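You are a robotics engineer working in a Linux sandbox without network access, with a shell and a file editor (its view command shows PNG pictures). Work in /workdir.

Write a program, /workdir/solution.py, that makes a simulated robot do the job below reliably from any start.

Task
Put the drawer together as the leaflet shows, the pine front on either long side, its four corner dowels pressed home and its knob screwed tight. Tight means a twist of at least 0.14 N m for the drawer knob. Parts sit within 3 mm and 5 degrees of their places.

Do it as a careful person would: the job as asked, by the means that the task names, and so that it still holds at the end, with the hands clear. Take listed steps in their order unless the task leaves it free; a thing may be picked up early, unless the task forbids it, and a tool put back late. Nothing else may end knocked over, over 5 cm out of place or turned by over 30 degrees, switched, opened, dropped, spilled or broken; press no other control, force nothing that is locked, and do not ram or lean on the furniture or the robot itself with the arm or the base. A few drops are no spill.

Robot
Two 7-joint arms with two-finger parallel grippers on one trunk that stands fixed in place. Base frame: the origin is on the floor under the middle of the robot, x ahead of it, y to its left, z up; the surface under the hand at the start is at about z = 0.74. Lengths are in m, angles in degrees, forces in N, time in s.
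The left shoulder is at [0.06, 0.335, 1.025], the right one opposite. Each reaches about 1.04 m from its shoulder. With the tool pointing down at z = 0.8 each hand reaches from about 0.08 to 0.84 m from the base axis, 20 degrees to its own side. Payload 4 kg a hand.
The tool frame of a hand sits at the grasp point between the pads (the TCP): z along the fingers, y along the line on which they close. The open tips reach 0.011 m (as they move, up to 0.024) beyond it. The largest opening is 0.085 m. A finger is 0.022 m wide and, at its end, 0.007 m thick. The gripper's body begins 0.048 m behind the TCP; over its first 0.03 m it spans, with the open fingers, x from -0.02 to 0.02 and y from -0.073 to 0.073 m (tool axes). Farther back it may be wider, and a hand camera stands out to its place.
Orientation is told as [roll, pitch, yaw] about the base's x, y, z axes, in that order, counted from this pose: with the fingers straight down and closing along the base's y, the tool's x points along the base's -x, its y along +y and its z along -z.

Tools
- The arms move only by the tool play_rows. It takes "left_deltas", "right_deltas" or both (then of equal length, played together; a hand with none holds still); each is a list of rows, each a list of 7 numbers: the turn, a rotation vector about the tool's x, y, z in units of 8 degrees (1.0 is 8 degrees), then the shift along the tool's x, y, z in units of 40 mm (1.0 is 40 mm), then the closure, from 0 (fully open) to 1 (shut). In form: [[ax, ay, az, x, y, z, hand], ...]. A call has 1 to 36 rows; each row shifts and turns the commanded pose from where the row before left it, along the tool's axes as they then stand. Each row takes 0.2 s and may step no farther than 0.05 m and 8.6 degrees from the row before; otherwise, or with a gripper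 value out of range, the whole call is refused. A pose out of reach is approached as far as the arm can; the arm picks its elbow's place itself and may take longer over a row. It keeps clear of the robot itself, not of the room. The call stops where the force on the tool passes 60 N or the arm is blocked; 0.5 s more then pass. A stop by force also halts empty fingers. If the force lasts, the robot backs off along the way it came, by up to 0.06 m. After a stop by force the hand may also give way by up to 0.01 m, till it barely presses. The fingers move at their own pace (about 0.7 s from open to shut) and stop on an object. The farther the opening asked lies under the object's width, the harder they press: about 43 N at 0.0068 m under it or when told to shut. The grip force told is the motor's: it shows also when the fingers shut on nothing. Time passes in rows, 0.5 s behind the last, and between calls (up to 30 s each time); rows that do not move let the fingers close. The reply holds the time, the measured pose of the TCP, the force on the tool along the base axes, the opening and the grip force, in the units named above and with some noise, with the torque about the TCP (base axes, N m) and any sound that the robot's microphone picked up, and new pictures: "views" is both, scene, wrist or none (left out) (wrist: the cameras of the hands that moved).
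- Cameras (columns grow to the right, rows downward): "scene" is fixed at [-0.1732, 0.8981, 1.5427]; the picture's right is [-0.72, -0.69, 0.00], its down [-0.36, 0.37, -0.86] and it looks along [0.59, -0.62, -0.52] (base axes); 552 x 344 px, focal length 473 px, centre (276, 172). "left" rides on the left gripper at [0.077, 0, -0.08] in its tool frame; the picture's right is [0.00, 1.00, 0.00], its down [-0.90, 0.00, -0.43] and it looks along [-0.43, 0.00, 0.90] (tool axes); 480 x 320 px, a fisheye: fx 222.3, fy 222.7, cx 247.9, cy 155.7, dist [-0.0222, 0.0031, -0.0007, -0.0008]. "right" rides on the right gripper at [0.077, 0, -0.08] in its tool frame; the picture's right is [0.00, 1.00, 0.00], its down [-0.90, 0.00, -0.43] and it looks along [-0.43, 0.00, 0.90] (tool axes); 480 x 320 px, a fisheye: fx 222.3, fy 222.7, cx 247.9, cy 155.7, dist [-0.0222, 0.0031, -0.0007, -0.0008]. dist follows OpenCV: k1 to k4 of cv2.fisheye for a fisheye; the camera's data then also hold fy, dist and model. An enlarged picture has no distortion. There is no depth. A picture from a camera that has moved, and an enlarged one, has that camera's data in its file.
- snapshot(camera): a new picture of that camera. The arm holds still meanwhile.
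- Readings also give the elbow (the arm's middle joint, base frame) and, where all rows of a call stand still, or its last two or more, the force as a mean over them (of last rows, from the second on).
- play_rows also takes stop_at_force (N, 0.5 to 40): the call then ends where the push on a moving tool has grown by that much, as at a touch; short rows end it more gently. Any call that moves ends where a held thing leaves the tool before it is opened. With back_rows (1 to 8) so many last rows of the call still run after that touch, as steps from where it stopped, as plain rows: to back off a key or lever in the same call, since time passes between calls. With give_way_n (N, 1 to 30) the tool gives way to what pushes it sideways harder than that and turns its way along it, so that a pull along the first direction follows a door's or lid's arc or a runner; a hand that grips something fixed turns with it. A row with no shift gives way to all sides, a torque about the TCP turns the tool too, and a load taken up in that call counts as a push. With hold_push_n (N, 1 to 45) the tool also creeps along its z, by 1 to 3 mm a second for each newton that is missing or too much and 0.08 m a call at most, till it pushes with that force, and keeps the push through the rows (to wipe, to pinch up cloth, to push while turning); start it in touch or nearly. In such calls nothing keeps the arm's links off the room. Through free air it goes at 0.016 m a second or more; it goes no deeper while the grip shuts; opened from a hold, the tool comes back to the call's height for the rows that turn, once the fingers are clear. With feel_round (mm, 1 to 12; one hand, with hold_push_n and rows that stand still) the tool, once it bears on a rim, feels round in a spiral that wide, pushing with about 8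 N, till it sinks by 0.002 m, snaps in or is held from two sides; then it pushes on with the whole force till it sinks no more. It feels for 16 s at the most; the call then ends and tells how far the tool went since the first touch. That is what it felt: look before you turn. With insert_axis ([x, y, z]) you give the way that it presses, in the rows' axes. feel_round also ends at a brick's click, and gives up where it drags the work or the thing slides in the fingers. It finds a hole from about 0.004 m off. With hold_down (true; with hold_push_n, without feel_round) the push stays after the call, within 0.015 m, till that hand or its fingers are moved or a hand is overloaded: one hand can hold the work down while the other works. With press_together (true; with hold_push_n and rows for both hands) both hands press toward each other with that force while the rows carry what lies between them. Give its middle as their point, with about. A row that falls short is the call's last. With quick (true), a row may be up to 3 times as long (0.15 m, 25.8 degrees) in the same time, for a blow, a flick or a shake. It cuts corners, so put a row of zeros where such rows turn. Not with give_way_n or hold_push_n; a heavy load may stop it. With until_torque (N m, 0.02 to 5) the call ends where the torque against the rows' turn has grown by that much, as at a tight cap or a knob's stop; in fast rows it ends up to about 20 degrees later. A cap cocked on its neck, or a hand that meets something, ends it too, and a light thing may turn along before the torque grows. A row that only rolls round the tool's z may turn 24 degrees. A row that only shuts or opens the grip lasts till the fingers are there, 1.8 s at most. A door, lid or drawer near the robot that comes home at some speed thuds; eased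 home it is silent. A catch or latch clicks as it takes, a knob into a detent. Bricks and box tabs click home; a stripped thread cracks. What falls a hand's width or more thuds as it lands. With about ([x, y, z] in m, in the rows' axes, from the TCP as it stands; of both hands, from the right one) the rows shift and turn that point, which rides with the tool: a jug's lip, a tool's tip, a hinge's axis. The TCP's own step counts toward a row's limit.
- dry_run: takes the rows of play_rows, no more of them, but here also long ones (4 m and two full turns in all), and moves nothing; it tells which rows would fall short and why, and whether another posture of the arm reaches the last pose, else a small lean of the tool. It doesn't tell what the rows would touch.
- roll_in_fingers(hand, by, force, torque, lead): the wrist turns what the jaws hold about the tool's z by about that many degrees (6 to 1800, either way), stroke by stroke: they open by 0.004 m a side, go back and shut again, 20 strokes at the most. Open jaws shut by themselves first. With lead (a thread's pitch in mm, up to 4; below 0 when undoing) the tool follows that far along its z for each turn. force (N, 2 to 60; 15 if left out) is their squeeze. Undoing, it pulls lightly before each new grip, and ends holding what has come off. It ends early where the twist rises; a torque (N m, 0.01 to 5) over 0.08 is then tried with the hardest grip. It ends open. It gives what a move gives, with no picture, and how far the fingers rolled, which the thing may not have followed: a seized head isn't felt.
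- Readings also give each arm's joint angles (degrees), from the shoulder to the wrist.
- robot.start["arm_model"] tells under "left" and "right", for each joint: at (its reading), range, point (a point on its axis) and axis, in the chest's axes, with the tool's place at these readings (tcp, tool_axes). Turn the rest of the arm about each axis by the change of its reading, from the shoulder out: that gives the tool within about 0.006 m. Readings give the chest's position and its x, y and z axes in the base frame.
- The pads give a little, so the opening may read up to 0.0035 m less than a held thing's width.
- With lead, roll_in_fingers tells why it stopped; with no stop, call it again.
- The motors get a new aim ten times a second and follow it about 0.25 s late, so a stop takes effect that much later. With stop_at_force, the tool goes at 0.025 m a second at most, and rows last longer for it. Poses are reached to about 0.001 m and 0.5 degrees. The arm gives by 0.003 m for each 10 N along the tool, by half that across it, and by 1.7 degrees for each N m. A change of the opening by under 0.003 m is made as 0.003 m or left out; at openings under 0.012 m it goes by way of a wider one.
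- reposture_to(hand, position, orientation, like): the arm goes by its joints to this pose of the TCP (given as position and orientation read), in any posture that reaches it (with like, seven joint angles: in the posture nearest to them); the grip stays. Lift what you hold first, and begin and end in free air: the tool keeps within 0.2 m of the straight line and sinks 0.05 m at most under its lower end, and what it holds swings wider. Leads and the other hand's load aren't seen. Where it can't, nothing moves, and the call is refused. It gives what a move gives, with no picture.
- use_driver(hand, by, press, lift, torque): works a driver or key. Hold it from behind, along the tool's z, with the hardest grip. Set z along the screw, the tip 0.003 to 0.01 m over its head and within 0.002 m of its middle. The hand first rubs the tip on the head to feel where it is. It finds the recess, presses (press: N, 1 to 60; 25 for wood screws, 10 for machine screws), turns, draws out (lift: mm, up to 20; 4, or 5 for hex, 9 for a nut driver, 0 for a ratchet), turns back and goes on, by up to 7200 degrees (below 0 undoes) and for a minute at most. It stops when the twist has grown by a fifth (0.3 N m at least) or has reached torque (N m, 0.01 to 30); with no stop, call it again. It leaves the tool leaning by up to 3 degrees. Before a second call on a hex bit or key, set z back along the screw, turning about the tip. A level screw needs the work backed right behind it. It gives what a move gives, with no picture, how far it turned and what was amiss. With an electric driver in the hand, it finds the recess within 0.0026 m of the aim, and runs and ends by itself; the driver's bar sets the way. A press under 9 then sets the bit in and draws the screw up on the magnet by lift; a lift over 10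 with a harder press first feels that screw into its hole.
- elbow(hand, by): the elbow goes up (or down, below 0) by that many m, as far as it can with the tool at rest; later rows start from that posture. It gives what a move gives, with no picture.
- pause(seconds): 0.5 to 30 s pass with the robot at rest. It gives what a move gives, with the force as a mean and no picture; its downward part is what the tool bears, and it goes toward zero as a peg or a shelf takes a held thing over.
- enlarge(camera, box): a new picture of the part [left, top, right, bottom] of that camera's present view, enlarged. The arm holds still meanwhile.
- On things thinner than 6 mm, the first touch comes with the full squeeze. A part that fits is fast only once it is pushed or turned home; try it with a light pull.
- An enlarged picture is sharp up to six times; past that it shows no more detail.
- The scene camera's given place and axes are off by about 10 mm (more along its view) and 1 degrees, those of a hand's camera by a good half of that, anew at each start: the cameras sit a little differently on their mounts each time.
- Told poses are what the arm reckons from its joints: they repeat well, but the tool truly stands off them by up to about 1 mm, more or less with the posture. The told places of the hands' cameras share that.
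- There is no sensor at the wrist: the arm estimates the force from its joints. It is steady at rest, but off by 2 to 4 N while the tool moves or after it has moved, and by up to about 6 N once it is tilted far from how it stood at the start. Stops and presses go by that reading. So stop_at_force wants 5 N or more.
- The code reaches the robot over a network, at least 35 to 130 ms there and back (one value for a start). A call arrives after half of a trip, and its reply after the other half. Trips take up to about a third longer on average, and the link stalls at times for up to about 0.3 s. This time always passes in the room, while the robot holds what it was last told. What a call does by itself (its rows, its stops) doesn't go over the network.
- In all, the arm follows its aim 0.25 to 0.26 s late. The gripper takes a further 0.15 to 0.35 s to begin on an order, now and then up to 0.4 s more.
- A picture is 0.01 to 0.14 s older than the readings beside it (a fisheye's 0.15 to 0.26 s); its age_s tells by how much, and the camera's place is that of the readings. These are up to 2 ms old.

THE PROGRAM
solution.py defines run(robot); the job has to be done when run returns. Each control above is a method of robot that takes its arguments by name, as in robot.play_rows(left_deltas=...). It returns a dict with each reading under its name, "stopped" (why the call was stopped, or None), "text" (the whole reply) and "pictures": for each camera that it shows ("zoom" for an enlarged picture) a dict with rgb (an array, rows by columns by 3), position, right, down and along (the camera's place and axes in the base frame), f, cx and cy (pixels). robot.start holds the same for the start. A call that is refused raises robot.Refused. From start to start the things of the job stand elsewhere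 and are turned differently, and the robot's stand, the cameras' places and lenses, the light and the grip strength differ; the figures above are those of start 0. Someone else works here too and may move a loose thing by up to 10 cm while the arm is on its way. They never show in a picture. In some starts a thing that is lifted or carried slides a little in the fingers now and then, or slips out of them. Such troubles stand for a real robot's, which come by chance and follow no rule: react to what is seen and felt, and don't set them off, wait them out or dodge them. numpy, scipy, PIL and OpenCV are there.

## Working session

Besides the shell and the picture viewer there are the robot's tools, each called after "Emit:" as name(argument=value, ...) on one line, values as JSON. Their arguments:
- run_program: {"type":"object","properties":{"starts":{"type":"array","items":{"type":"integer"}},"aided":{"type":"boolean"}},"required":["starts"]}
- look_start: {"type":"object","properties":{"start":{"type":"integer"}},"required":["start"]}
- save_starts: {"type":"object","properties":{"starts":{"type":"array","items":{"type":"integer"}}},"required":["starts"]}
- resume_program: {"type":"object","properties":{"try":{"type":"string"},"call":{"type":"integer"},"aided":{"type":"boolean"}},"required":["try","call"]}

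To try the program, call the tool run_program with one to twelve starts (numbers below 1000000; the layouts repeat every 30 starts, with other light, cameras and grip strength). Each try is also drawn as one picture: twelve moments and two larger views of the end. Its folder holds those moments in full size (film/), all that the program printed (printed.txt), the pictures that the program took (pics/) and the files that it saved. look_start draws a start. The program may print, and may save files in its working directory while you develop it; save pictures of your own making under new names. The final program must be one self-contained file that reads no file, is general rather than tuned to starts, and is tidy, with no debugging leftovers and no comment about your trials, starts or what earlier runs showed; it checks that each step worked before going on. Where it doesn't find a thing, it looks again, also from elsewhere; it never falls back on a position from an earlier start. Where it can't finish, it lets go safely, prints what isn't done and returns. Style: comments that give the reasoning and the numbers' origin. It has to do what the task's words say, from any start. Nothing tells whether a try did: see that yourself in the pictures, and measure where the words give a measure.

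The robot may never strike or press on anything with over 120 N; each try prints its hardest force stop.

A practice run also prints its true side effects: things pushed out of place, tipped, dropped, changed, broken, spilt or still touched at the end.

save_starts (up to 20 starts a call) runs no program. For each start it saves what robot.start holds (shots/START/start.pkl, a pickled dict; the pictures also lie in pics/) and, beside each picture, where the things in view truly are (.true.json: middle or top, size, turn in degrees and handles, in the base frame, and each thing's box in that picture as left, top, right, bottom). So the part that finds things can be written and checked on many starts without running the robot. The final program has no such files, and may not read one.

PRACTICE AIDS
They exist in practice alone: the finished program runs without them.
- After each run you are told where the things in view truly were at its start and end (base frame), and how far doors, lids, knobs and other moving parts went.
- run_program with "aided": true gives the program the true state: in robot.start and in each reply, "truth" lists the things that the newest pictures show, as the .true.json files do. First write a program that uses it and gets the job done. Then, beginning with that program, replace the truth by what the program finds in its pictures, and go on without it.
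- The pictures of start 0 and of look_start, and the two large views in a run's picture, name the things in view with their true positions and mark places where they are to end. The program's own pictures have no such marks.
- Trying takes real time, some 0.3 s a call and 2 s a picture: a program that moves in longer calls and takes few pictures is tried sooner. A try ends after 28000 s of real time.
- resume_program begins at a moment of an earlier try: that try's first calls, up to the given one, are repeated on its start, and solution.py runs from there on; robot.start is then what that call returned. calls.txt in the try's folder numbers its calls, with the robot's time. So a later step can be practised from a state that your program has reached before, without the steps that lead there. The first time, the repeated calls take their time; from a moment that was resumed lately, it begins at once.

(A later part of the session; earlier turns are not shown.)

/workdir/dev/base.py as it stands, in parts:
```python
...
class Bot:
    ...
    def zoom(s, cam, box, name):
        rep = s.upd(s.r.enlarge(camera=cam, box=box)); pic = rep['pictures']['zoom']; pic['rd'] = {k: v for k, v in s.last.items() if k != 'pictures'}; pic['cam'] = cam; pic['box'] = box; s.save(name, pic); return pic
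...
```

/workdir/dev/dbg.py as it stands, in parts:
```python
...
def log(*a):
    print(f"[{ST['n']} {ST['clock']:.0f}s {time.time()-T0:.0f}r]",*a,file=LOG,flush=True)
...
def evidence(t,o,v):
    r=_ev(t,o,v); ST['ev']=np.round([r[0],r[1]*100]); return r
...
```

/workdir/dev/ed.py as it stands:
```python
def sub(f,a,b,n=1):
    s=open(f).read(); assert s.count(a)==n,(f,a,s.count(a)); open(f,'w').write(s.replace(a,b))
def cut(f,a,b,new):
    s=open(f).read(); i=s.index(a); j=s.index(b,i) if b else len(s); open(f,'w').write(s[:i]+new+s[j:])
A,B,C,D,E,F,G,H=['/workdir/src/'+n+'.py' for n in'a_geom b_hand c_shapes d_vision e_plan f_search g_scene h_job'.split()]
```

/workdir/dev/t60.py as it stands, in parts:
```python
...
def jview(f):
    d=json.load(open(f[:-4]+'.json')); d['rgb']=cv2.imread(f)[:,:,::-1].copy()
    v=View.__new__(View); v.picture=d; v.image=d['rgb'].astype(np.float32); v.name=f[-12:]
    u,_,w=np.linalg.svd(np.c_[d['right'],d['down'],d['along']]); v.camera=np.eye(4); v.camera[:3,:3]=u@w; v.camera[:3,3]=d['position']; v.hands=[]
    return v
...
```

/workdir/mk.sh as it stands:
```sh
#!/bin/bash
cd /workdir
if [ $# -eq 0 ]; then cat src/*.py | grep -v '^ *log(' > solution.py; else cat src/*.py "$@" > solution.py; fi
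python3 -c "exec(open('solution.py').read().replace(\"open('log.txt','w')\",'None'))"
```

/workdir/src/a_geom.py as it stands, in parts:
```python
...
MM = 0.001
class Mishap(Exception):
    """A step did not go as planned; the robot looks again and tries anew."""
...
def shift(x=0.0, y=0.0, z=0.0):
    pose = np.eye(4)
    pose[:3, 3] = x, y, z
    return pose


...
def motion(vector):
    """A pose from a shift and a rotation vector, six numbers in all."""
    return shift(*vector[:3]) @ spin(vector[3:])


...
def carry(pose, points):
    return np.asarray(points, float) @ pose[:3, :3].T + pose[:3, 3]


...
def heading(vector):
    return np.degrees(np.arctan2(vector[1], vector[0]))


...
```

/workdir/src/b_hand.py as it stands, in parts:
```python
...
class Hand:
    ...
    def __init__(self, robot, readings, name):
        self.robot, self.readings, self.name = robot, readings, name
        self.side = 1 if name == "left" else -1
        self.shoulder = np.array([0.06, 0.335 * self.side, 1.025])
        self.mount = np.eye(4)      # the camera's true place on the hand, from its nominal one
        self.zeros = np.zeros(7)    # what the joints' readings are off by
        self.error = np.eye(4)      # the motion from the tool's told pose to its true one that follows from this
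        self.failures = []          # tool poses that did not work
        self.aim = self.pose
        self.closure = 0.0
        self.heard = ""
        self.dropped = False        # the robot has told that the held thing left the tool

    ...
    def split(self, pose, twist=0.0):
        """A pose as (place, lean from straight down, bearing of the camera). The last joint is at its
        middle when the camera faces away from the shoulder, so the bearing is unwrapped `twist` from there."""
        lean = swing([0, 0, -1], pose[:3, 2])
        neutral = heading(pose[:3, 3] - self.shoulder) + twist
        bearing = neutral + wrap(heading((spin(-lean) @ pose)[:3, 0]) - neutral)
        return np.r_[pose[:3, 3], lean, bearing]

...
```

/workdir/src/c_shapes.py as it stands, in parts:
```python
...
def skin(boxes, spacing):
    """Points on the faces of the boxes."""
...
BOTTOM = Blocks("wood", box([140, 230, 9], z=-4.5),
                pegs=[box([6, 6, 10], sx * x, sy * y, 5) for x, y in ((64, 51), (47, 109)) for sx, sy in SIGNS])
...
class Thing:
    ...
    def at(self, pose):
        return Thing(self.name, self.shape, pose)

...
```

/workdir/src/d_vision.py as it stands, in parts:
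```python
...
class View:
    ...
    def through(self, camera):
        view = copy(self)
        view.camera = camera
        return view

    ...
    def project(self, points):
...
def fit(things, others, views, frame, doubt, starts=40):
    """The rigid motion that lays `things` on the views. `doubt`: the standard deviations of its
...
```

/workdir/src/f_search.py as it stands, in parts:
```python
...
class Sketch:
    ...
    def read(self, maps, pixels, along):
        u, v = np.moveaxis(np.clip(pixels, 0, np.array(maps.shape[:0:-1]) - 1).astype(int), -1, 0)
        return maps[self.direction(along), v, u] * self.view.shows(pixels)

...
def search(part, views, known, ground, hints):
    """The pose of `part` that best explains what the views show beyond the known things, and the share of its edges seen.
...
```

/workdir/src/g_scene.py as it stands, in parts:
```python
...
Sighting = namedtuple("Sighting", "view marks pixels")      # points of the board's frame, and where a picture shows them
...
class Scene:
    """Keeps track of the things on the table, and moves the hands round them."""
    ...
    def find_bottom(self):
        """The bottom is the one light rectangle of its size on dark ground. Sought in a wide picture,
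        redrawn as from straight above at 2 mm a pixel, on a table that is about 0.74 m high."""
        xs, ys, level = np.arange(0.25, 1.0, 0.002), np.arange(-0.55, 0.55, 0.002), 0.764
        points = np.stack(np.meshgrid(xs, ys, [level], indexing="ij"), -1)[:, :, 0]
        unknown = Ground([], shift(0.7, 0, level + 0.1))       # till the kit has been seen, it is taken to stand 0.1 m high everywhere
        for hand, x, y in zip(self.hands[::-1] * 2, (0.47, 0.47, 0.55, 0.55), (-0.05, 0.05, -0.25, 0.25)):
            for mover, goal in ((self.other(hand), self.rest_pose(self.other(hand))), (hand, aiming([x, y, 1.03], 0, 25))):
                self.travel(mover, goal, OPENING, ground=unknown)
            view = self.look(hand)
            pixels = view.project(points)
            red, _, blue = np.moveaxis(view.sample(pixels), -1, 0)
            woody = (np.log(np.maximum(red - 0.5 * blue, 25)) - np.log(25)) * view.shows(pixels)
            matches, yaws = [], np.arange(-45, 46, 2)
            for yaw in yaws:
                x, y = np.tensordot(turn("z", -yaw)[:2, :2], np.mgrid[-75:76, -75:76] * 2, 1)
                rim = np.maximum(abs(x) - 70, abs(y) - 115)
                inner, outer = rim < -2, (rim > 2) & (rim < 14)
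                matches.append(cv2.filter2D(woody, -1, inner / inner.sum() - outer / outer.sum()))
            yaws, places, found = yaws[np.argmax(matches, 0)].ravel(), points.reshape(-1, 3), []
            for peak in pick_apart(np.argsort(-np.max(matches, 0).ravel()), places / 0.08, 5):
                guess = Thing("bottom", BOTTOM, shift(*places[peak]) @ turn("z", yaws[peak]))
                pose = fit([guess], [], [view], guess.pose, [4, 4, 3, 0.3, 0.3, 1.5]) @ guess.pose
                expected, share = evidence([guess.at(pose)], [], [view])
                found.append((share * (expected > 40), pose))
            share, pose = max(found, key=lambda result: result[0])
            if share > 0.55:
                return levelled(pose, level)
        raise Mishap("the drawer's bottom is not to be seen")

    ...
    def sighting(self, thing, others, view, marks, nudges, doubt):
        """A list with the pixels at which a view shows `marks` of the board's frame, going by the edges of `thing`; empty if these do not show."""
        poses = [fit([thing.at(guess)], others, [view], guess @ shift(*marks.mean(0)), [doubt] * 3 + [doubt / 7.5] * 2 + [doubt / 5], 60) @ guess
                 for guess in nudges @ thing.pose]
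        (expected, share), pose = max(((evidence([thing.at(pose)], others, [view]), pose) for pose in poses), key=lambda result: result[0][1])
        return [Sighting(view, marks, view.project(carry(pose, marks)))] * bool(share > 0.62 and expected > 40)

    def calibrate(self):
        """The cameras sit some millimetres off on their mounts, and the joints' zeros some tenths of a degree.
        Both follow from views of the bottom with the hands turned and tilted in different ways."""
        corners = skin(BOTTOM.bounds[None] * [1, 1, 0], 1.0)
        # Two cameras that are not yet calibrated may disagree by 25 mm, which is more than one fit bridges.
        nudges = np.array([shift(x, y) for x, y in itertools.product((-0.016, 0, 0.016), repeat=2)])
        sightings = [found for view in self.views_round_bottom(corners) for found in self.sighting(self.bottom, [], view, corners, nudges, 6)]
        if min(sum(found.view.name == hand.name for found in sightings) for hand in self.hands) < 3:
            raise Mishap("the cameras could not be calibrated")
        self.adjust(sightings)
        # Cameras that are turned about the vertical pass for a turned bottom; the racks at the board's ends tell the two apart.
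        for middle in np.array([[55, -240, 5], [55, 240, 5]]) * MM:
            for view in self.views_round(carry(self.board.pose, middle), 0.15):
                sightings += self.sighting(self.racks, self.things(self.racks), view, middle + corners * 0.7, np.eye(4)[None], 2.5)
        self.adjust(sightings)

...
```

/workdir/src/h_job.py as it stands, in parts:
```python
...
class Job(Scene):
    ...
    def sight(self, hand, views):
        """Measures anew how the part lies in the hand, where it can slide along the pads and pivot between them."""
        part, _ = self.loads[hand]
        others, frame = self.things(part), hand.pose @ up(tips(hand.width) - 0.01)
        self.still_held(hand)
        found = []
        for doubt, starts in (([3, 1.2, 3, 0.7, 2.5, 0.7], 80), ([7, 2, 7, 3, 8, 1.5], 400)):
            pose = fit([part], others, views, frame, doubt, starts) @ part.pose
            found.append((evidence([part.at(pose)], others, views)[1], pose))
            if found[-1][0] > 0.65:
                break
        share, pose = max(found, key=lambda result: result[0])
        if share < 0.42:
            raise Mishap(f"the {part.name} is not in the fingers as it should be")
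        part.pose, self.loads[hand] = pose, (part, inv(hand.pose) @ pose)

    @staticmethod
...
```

View /workdir/pics/m1.png

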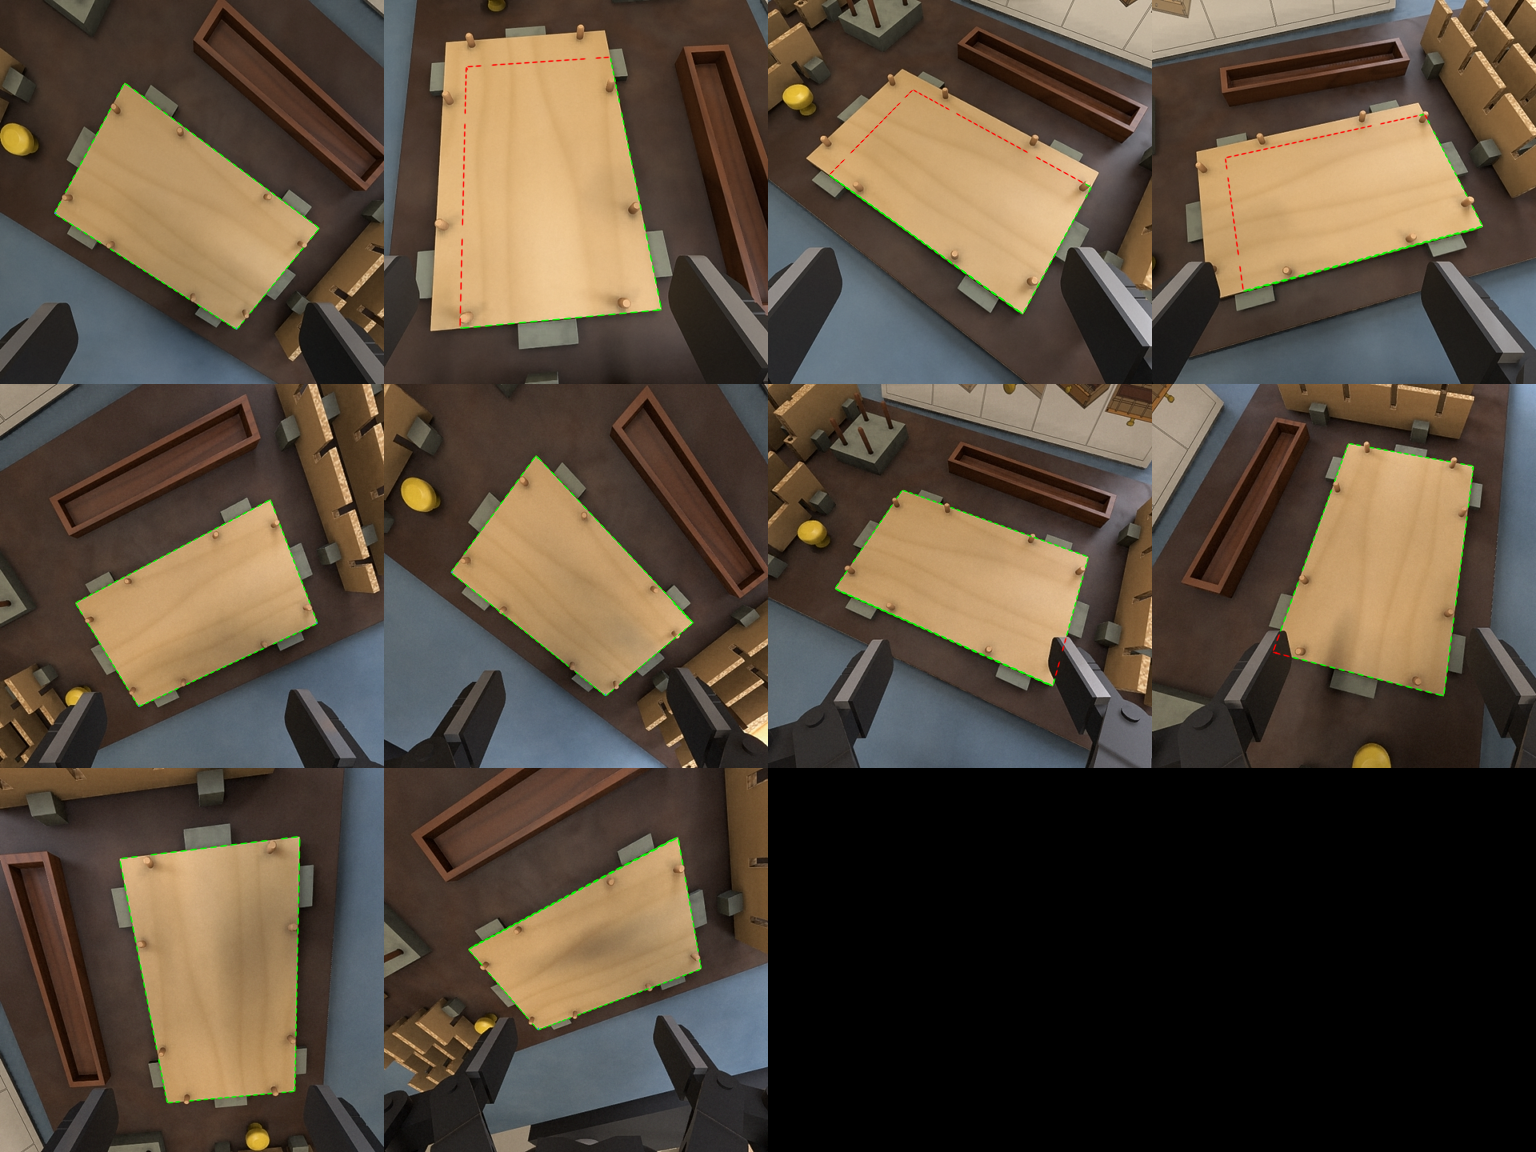

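```bash
cd /workdir && cat > /tmp/e3.py <<'EOF'
exec(open('/workdir/dev/ed.py').read())
cut(G,'        poses = [fit([thing.at(guess)], others, [view], guess @ shift(*marks.mean(0))','    def calibrate(self):','''        found = []
        for guess in nudges @ thing.pose:
            pose = fit([thing.at(guess)], others, [view], guess @ shift(*marks.mean(0)), [doubt] * 3 + [doubt / 7.5] * 2 + [doubt / 5], 60) @ guess
            expected, share = evidence([thing.at(pose)], others, [view])
            found.append((share * (expected > 40), pose))
            if found[-1][0] > 0.85:     # a fit that has only three of four sides right gets some 0.7
                break
        share, pose = max(found, key=lambda result: result[0])
        return [Sighting(view, marks, view.project(carry(pose, marks)))] * bool(share > 0.62)

''')
sub(G,'''        # Two cameras that are not yet calibrated may disagree by 25 mm, which is more than one fit bridges.
        nudges = np.array([shift(x, y) for x, y in itertools.product((-0.016, 0, 0.016), repeat=2)])
''','''        # A camera that is not yet calibrated may be off by 30 mm, most of all along its view; one fit bridges some 12 mm.
        nudges = np.array([shift(*step * np.array([16, 16, 20]) * MM) for step in sorted(itertools.product((-1, 0, 1), repeat=3), key=norm)])
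''')
EOF
python3 /tmp/e3.py && cat > dev/t61.py <<'EOF'
exec(open('/workdir/dev/t60.py').read())
import re
rng=np.random.default_rng(int(sys.argv[1]))
corners = skin(BOTTOM.bounds[None] * [1, 1, 0], 1.0)
nudges = np.array([shift(*step * np.array([16, 16, 20]) * MM) for step in sorted(itertools.product((-1, 0, 1), repeat=3), key=norm)])
for run in sys.argv[2:]:
    l=[x for x in open(f'/workdir/runs/{run}/log.txt') if ' cal ' in x][0]
    p=np.array(re.search(r'cal \[(.*?)\]',l).group(1).split(),float)*MM
    if '181' in run: p=np.array([.615,.06,.764])
    out=[]; t=time.time()
    for f in sorted(glob.glob(f'/workdir/runs/{run}/pics/*zoom.png'))[:9]:
        v=jview(f); B=Thing('bottom',BOTTOM,shift(*p))
        a=Scene.sighting(None,B,[],v,corners,nudges,6)
        w=v.through(v.camera@motion(rng.normal(size=6)*[.005,.005,.012,.6,.6,.6]*('181' not in run)))
        b=Scene.sighting(None,B.at(shift(*rng.normal(size=2)*.008)@B.pose),[],w,corners,nudges,6)
        out.append('-' if not a else 'x' if not b else f'{abs(a[0].pixels-b[0].pixels).max():.1f}')
    print(run,*out,f'{time.time()-t:.0f}s',flush=True)
EOF
(python3 dev/t61.py 1 048_start181 047_start166 047_start171 047_start178 048_start197 048_start185 > /tmp/o1 2>&1 &  python3 dev/t61.py 2 046_start132 046_start96 047_start157 048_start200 048_start202 048_start189 > /tmp/o2 2>&1; wait; cat /tmp/o1 /tmp/o2)
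```

```text
048_start181 0.0 0.0 0.0 0.1 0.0 0.0 0.0 0.0 0.0 2s
047_start166 0.1 0.1 0.1 0.0 0.2 0.0 0.1 0.1 0.1 3s
047_start171 0.0 0.2 0.1 0.0 0.1 0.1 0.2 0.1 0.1 2s
047_start178 0.0 0.1 0.2 0.1 0.0 0.0 0.1 0.0 0.1 3s
048_start197 0.1 0.1 0.0 0.1 0.1 0.0 0.1 0.1 0.1 2s
048_start185 0.0 0.1 0.0 0.1 0.1 0.2 0.1 0.0 0.0 2s
046_start132 0.2 0.0 0.1 0.2 0.0 0.1 0.1 0.0 0.2 2s
046_start96 0.1 0.0 0.0 0.1 0.1 0.0 0.0 0.1 0.1 2s
047_start157 0.1 0.1 0.1 0.8 0.1 0.1 0.2 0.2 0.0 2s
048_start200 0.2 0.1 0.3 0.1 0.5 0.1 0.1 0.1 0.2 2s
048_start202 0.2 0.2 0.2 0.1 0.1 0.1 0.1 0.1 0.1 2s
048_start189 0.1 0.0 0.0 0.0 0.1 0.1 0.1 0.1 0.1 2s
```

```bash
cd /workdir && cat > dev/t62.py <<'EOF'
exec(open('/workdir/dev/t60.py').read())
import re,types
rng=np.random.default_rng(0)
_fit=fit
for dz in (3,10):
    def fit(t,o,v,f,d,s=40): return _fit(t,o,v,f,[4,4,dz,.3,.3,1.5] if dz==3 else [5,5,dz,.6,.6,1.5],s)
    res=[];rng=np.random.default_rng(0)
    for run in sorted(glob.glob('/workdir/runs/04[78]_start*'))[int(sys.argv[1])::2]:
        l=[x for x in open(f'{run}/log.txt') if ' cal ' in x][0]
        p=np.array(re.search(r'cal \[(.*?)\]',l).group(1).split(),float)*MM
        if '181' in run: p=np.array([.615,.06,.764])
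        f=[f for f in sorted(glob.glob(f'{run}/pics/*_right.png')) if '000_' not in f][0]; v=jview(f)
        for k in range(3):
            w=v.through(v.camera@motion(rng.normal(size=6)*[.005,.005,.012,.6,.6,.6]*('181' not in run)))
            n=[0]
            def look(h):
                n[0]+=1
                if n[0]>1: raise Mishap()
                return w
            S=types.SimpleNamespace(hands=[0,1],other=lambda h:0,rest_pose=lambda h:0,travel=lambda *a,**k:0,look=look)
            try: P=Scene.find_bottom(S); res.append(f'{norm(P[:3,3]-p)*1e3:.0f}/{abs(heading(P[:3,0])):.1f}')
            except Mishap: res.append('X')
    print(dz,res.count('X'),*res,flush=True)
EOF
(python3 dev/t62.py 0 > /tmp/o1 2>&1 & python3 dev/t62.py 1 > /tmp/o2 2>&1; wait; cat /tmp/o1 /tmp/o2)
```

```text
3 1 2/0.3 13/0.5 15/0.7 3/0.1 7/0.0 7/0.1 7/0.9 17/0.9 19/0.3 13/0.3 8/0.1 13/0.5 12/0.3 12/0.3 12/0.3 12/0.9 7/0.9 2/0.7 11/0.4 10/1.0 13/0.1 12/0.0 9/0.3 11/0.0 X 5/1.1 12/0.4 9/0.5 26/0.6 6/0.4
10 0 2/0.4 13/0.5 15/0.8 3/0.1 6/0.0 6/0.1 7/0.9 17/1.0 18/0.3 13/0.3 7/0.1 13/0.5 9/0.3 9/0.3 9/0.3 12/0.9 6/0.9 2/0.7 11/0.5 10/1.0 13/0.1 12/0.0 9/0.3 11/0.0 19/0.6 5/1.1 12/0.4 9/0.5 15/0.5 6/0.4
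3 0 10/0.1 5/0.3 21/0.6 4/0.2 4/0.1 7/0.2 6/1.5 17/1.5 18/0.9 12/0.1 14/0.1 15/0.6 14/0.1 6/1.3 14/0.5 11/0.2 2/0.1 6/0.0 4/0.3 18/0.8 16/0.3 19/0.3 8/0.2 17/0.3 9/0.7 3/0.9 11/0.3 5/1.2 19/0.1 15/0.3
10 0 10/0.2 5/0.3 21/0.6 4/0.2 4/0.1 7/0.2 6/1.4 17/1.6 18/0.9 12/0.2 6/0.0 15/0.6 8/0.1 6/1.3 14/0.5 11/0.2 2/0.2 6/0.0 4/0.3 18/0.8 16/0.3 18/0.3 8/0.2 17/0.3 8/0.7 3/0.9 11/0.3 5/1.1 9/0.2 15/0.3
```

```bash
cd /workdir && cat > /tmp/e4.py <<'EOF'
exec(open('/workdir/dev/ed.py').read())
sub(G,'guess.pose, [4, 4, 3, 0.3, 0.3, 1.5])','guess.pose, [5, 5, 10, 0.6, 0.6, 1.5])')
EOF
python3 /tmp/e4.py; for s in 189 191 197 200 202; do echo "== $s"; grep -E -B2 -A9 "RECOVER" runs/048_start$s/log.txt | grep -E "stop |RECOVER|seek|set down|heard|inspect|LOST|SHOVE" | sed 's/the commanded.*//; s/the held thing left the tool//' | cut -c1-165; done; for f in runs/048*/log.txt; do t=$(grep -E "\] twist" $f | awk '{print $5}' | tr '\n' ' '); echo "$f $t snaps $(grep -c 'pressed.*snap' $f)/$(grep -c 'pressed' $f)"; done | cut -c6-160
```

```text
== 189
[394 759s 818r]    stop left stopped in row 1 (left hand): ; 
[394 759s 818r] RECOVER short divider 1 Mishap('the left hand was stopped: stopped in row 1 (left hand): ; 
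[403 774s 838r]   seek short divider 1 ('[535.9 211.5 780.8] x[100   0   0] z[  0   0 100]', [201.93, 0.88]) d034_seek
== 191
[263 515s 569r]    stop left stopped in row 1 (left hand): ; 
[263 515s 569r] RECOVER dowel 3 Mishap('the left hand was stopped: stopped in row 1 (left hand): ; 
[275 540s 594r]   seek dowel 3 ('[715.  221.8 779.9] x[100   0   2] z[ -2   1 100]', [22.98, 0.84]) d022_seek
[372 725s 795r]    stop left stopped in row 1 (right hand): ; 
[372 725s 795r] RECOVER long divider 2 Mishap('the left hand was stopped: stopped in row 1 (right hand): ; 
[382 744s 818r]   seek long divider 2 ('[ 621.5 -188.1  779.6] x[100   0   0] z[  0   0 100]', [364.29, 0.92]) d032_seek
[549 1044s 1152r]   confirm knob LOST [ 0.  0.  0.  0. -0.  0.] [30.  9.] d053_confirm
[549 1044s 1152r] RECOVER knob Mishap('the knob has moved')
[560 1078s 1193r]   seek knob ('[552.7 181.  766.9] x[100   0  -2] z[  2   0 100]', [75.88, 0.83]) d054_seek
== 197
[170 365s 343r]    stop left stopped in row 1 (right hand): ; 
[170 365s 343r] RECOVER front Mishap('the left hand was stopped: stopped in row 1 (right hand): ; 
[183 390s 368r]   seek front ('[ 669.1 -301.   773.8] x[100   0   0] z[  0 100   0]', [385.41, 0.89]) d010_seek
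[445 854s 934r]   inspect None [-0.1  0.5 10.4 -1.5 -0.3 -0.3] [39.54, 0.4] d038_inspect
[445 854s 934r] RECOVER short divider 1 Mishap('the short divider 1 is not in its place')
[457 882s 972r]   seek short divider 1 ('[614.8 -65.2 786. ] x[-100    0    0] z[  0   0 100]', [92.68, 0.8]) d039_seek
[462 904s 984r]   inspect 0.1 [ 0.2 -0.  -0.  -0.3  0.1 -0.1] [60.63, 0.77] d040_inspect
== 200
[458 844s 930r]    stop left stopped in row 1 (left hand): ; 
[458 844s 930r] RECOVER short divider 3 Mishap('the left hand was stopped: stopped in row 1 (left hand): ; 
[471 872s 954r]   seek short divider 3 ('[584.  286.9 780.1] x[-100    0    0] z[  0   0 100]', [213.14, 0.9]) d041_seek
[471 872s 954r]   confirm knob LOST [0. 0. 0. 0. 0. 0.] [52.  5.] 
[473 893s 997r]   seek knob ('[642.7 175.9 767.3] x[100   0   1] z[ -1  -1 100]', [62.52, 0.89]) d042_seek
== 202
[104 300s 281r]    stop left stopped in row 13 (left hand): ; 
[104 300s 281r] RECOVER right side Mishap('the left hand was stopped: stopped in row 13 (left hand): ; 
[114 318s 303r]   seek right side ('[618.7 -88.1 787.8] x[100   0   0] z[  0   0 100]', [182.1, 0.72]) d003_seek
[177 437s 430r]    stop right stopped in row 13 (right hand): ; 
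[177 437s 430r] RECOVER back Mishap('the right hand was stopped: stopped in row 13 (right hand): ; 
[187 459s 454r]   seek back ('[ 695.5 -106.7  805.1] x[ 69  67 -29] z[-55  74  39]', [390.87, 0.85]) d010_seek
048_start181/log.txt  snaps 0/0
048_start185/log.txt 0.27 0.22 0.13 0.24 0.32  snaps 4/4
048_start189/log.txt 0.18 0.17 0.24 0.31  snaps 4/4
048_start190/log.txt 0.23 0.29 0.33 0.31  snaps 4/4
048_start191/log.txt -0.04 0.28 0.04 0.35 0.2 0.2 0.25  snaps 4/4
048_start194/log.txt 0.31 0.25 0.28 0.32  snaps 4/4
048_start197/log.txt 0.45 0.56  snaps 4/4
048_start198/log.txt 0.21 0.32 0.27 0.25  snaps 4/4
048_start199/log.txt 0.26 0.24 0.27 0.11 0.43  snaps 4/4
048_start200/log.txt -0.02 0.13 0.29 0.38 0.4  snaps 4/4
048_start202/log.txt 0.04 0.22 0.29 0.18 0.03 0.16 0.27 0.21 0.53  snaps 4/4
048_start203/log.txt 0.11 0.25 0.24 0.3  snaps 4/4
```

```bash
cd /workdir && ./mk.sh dev/dbg.py
```

```text
(no output)
```

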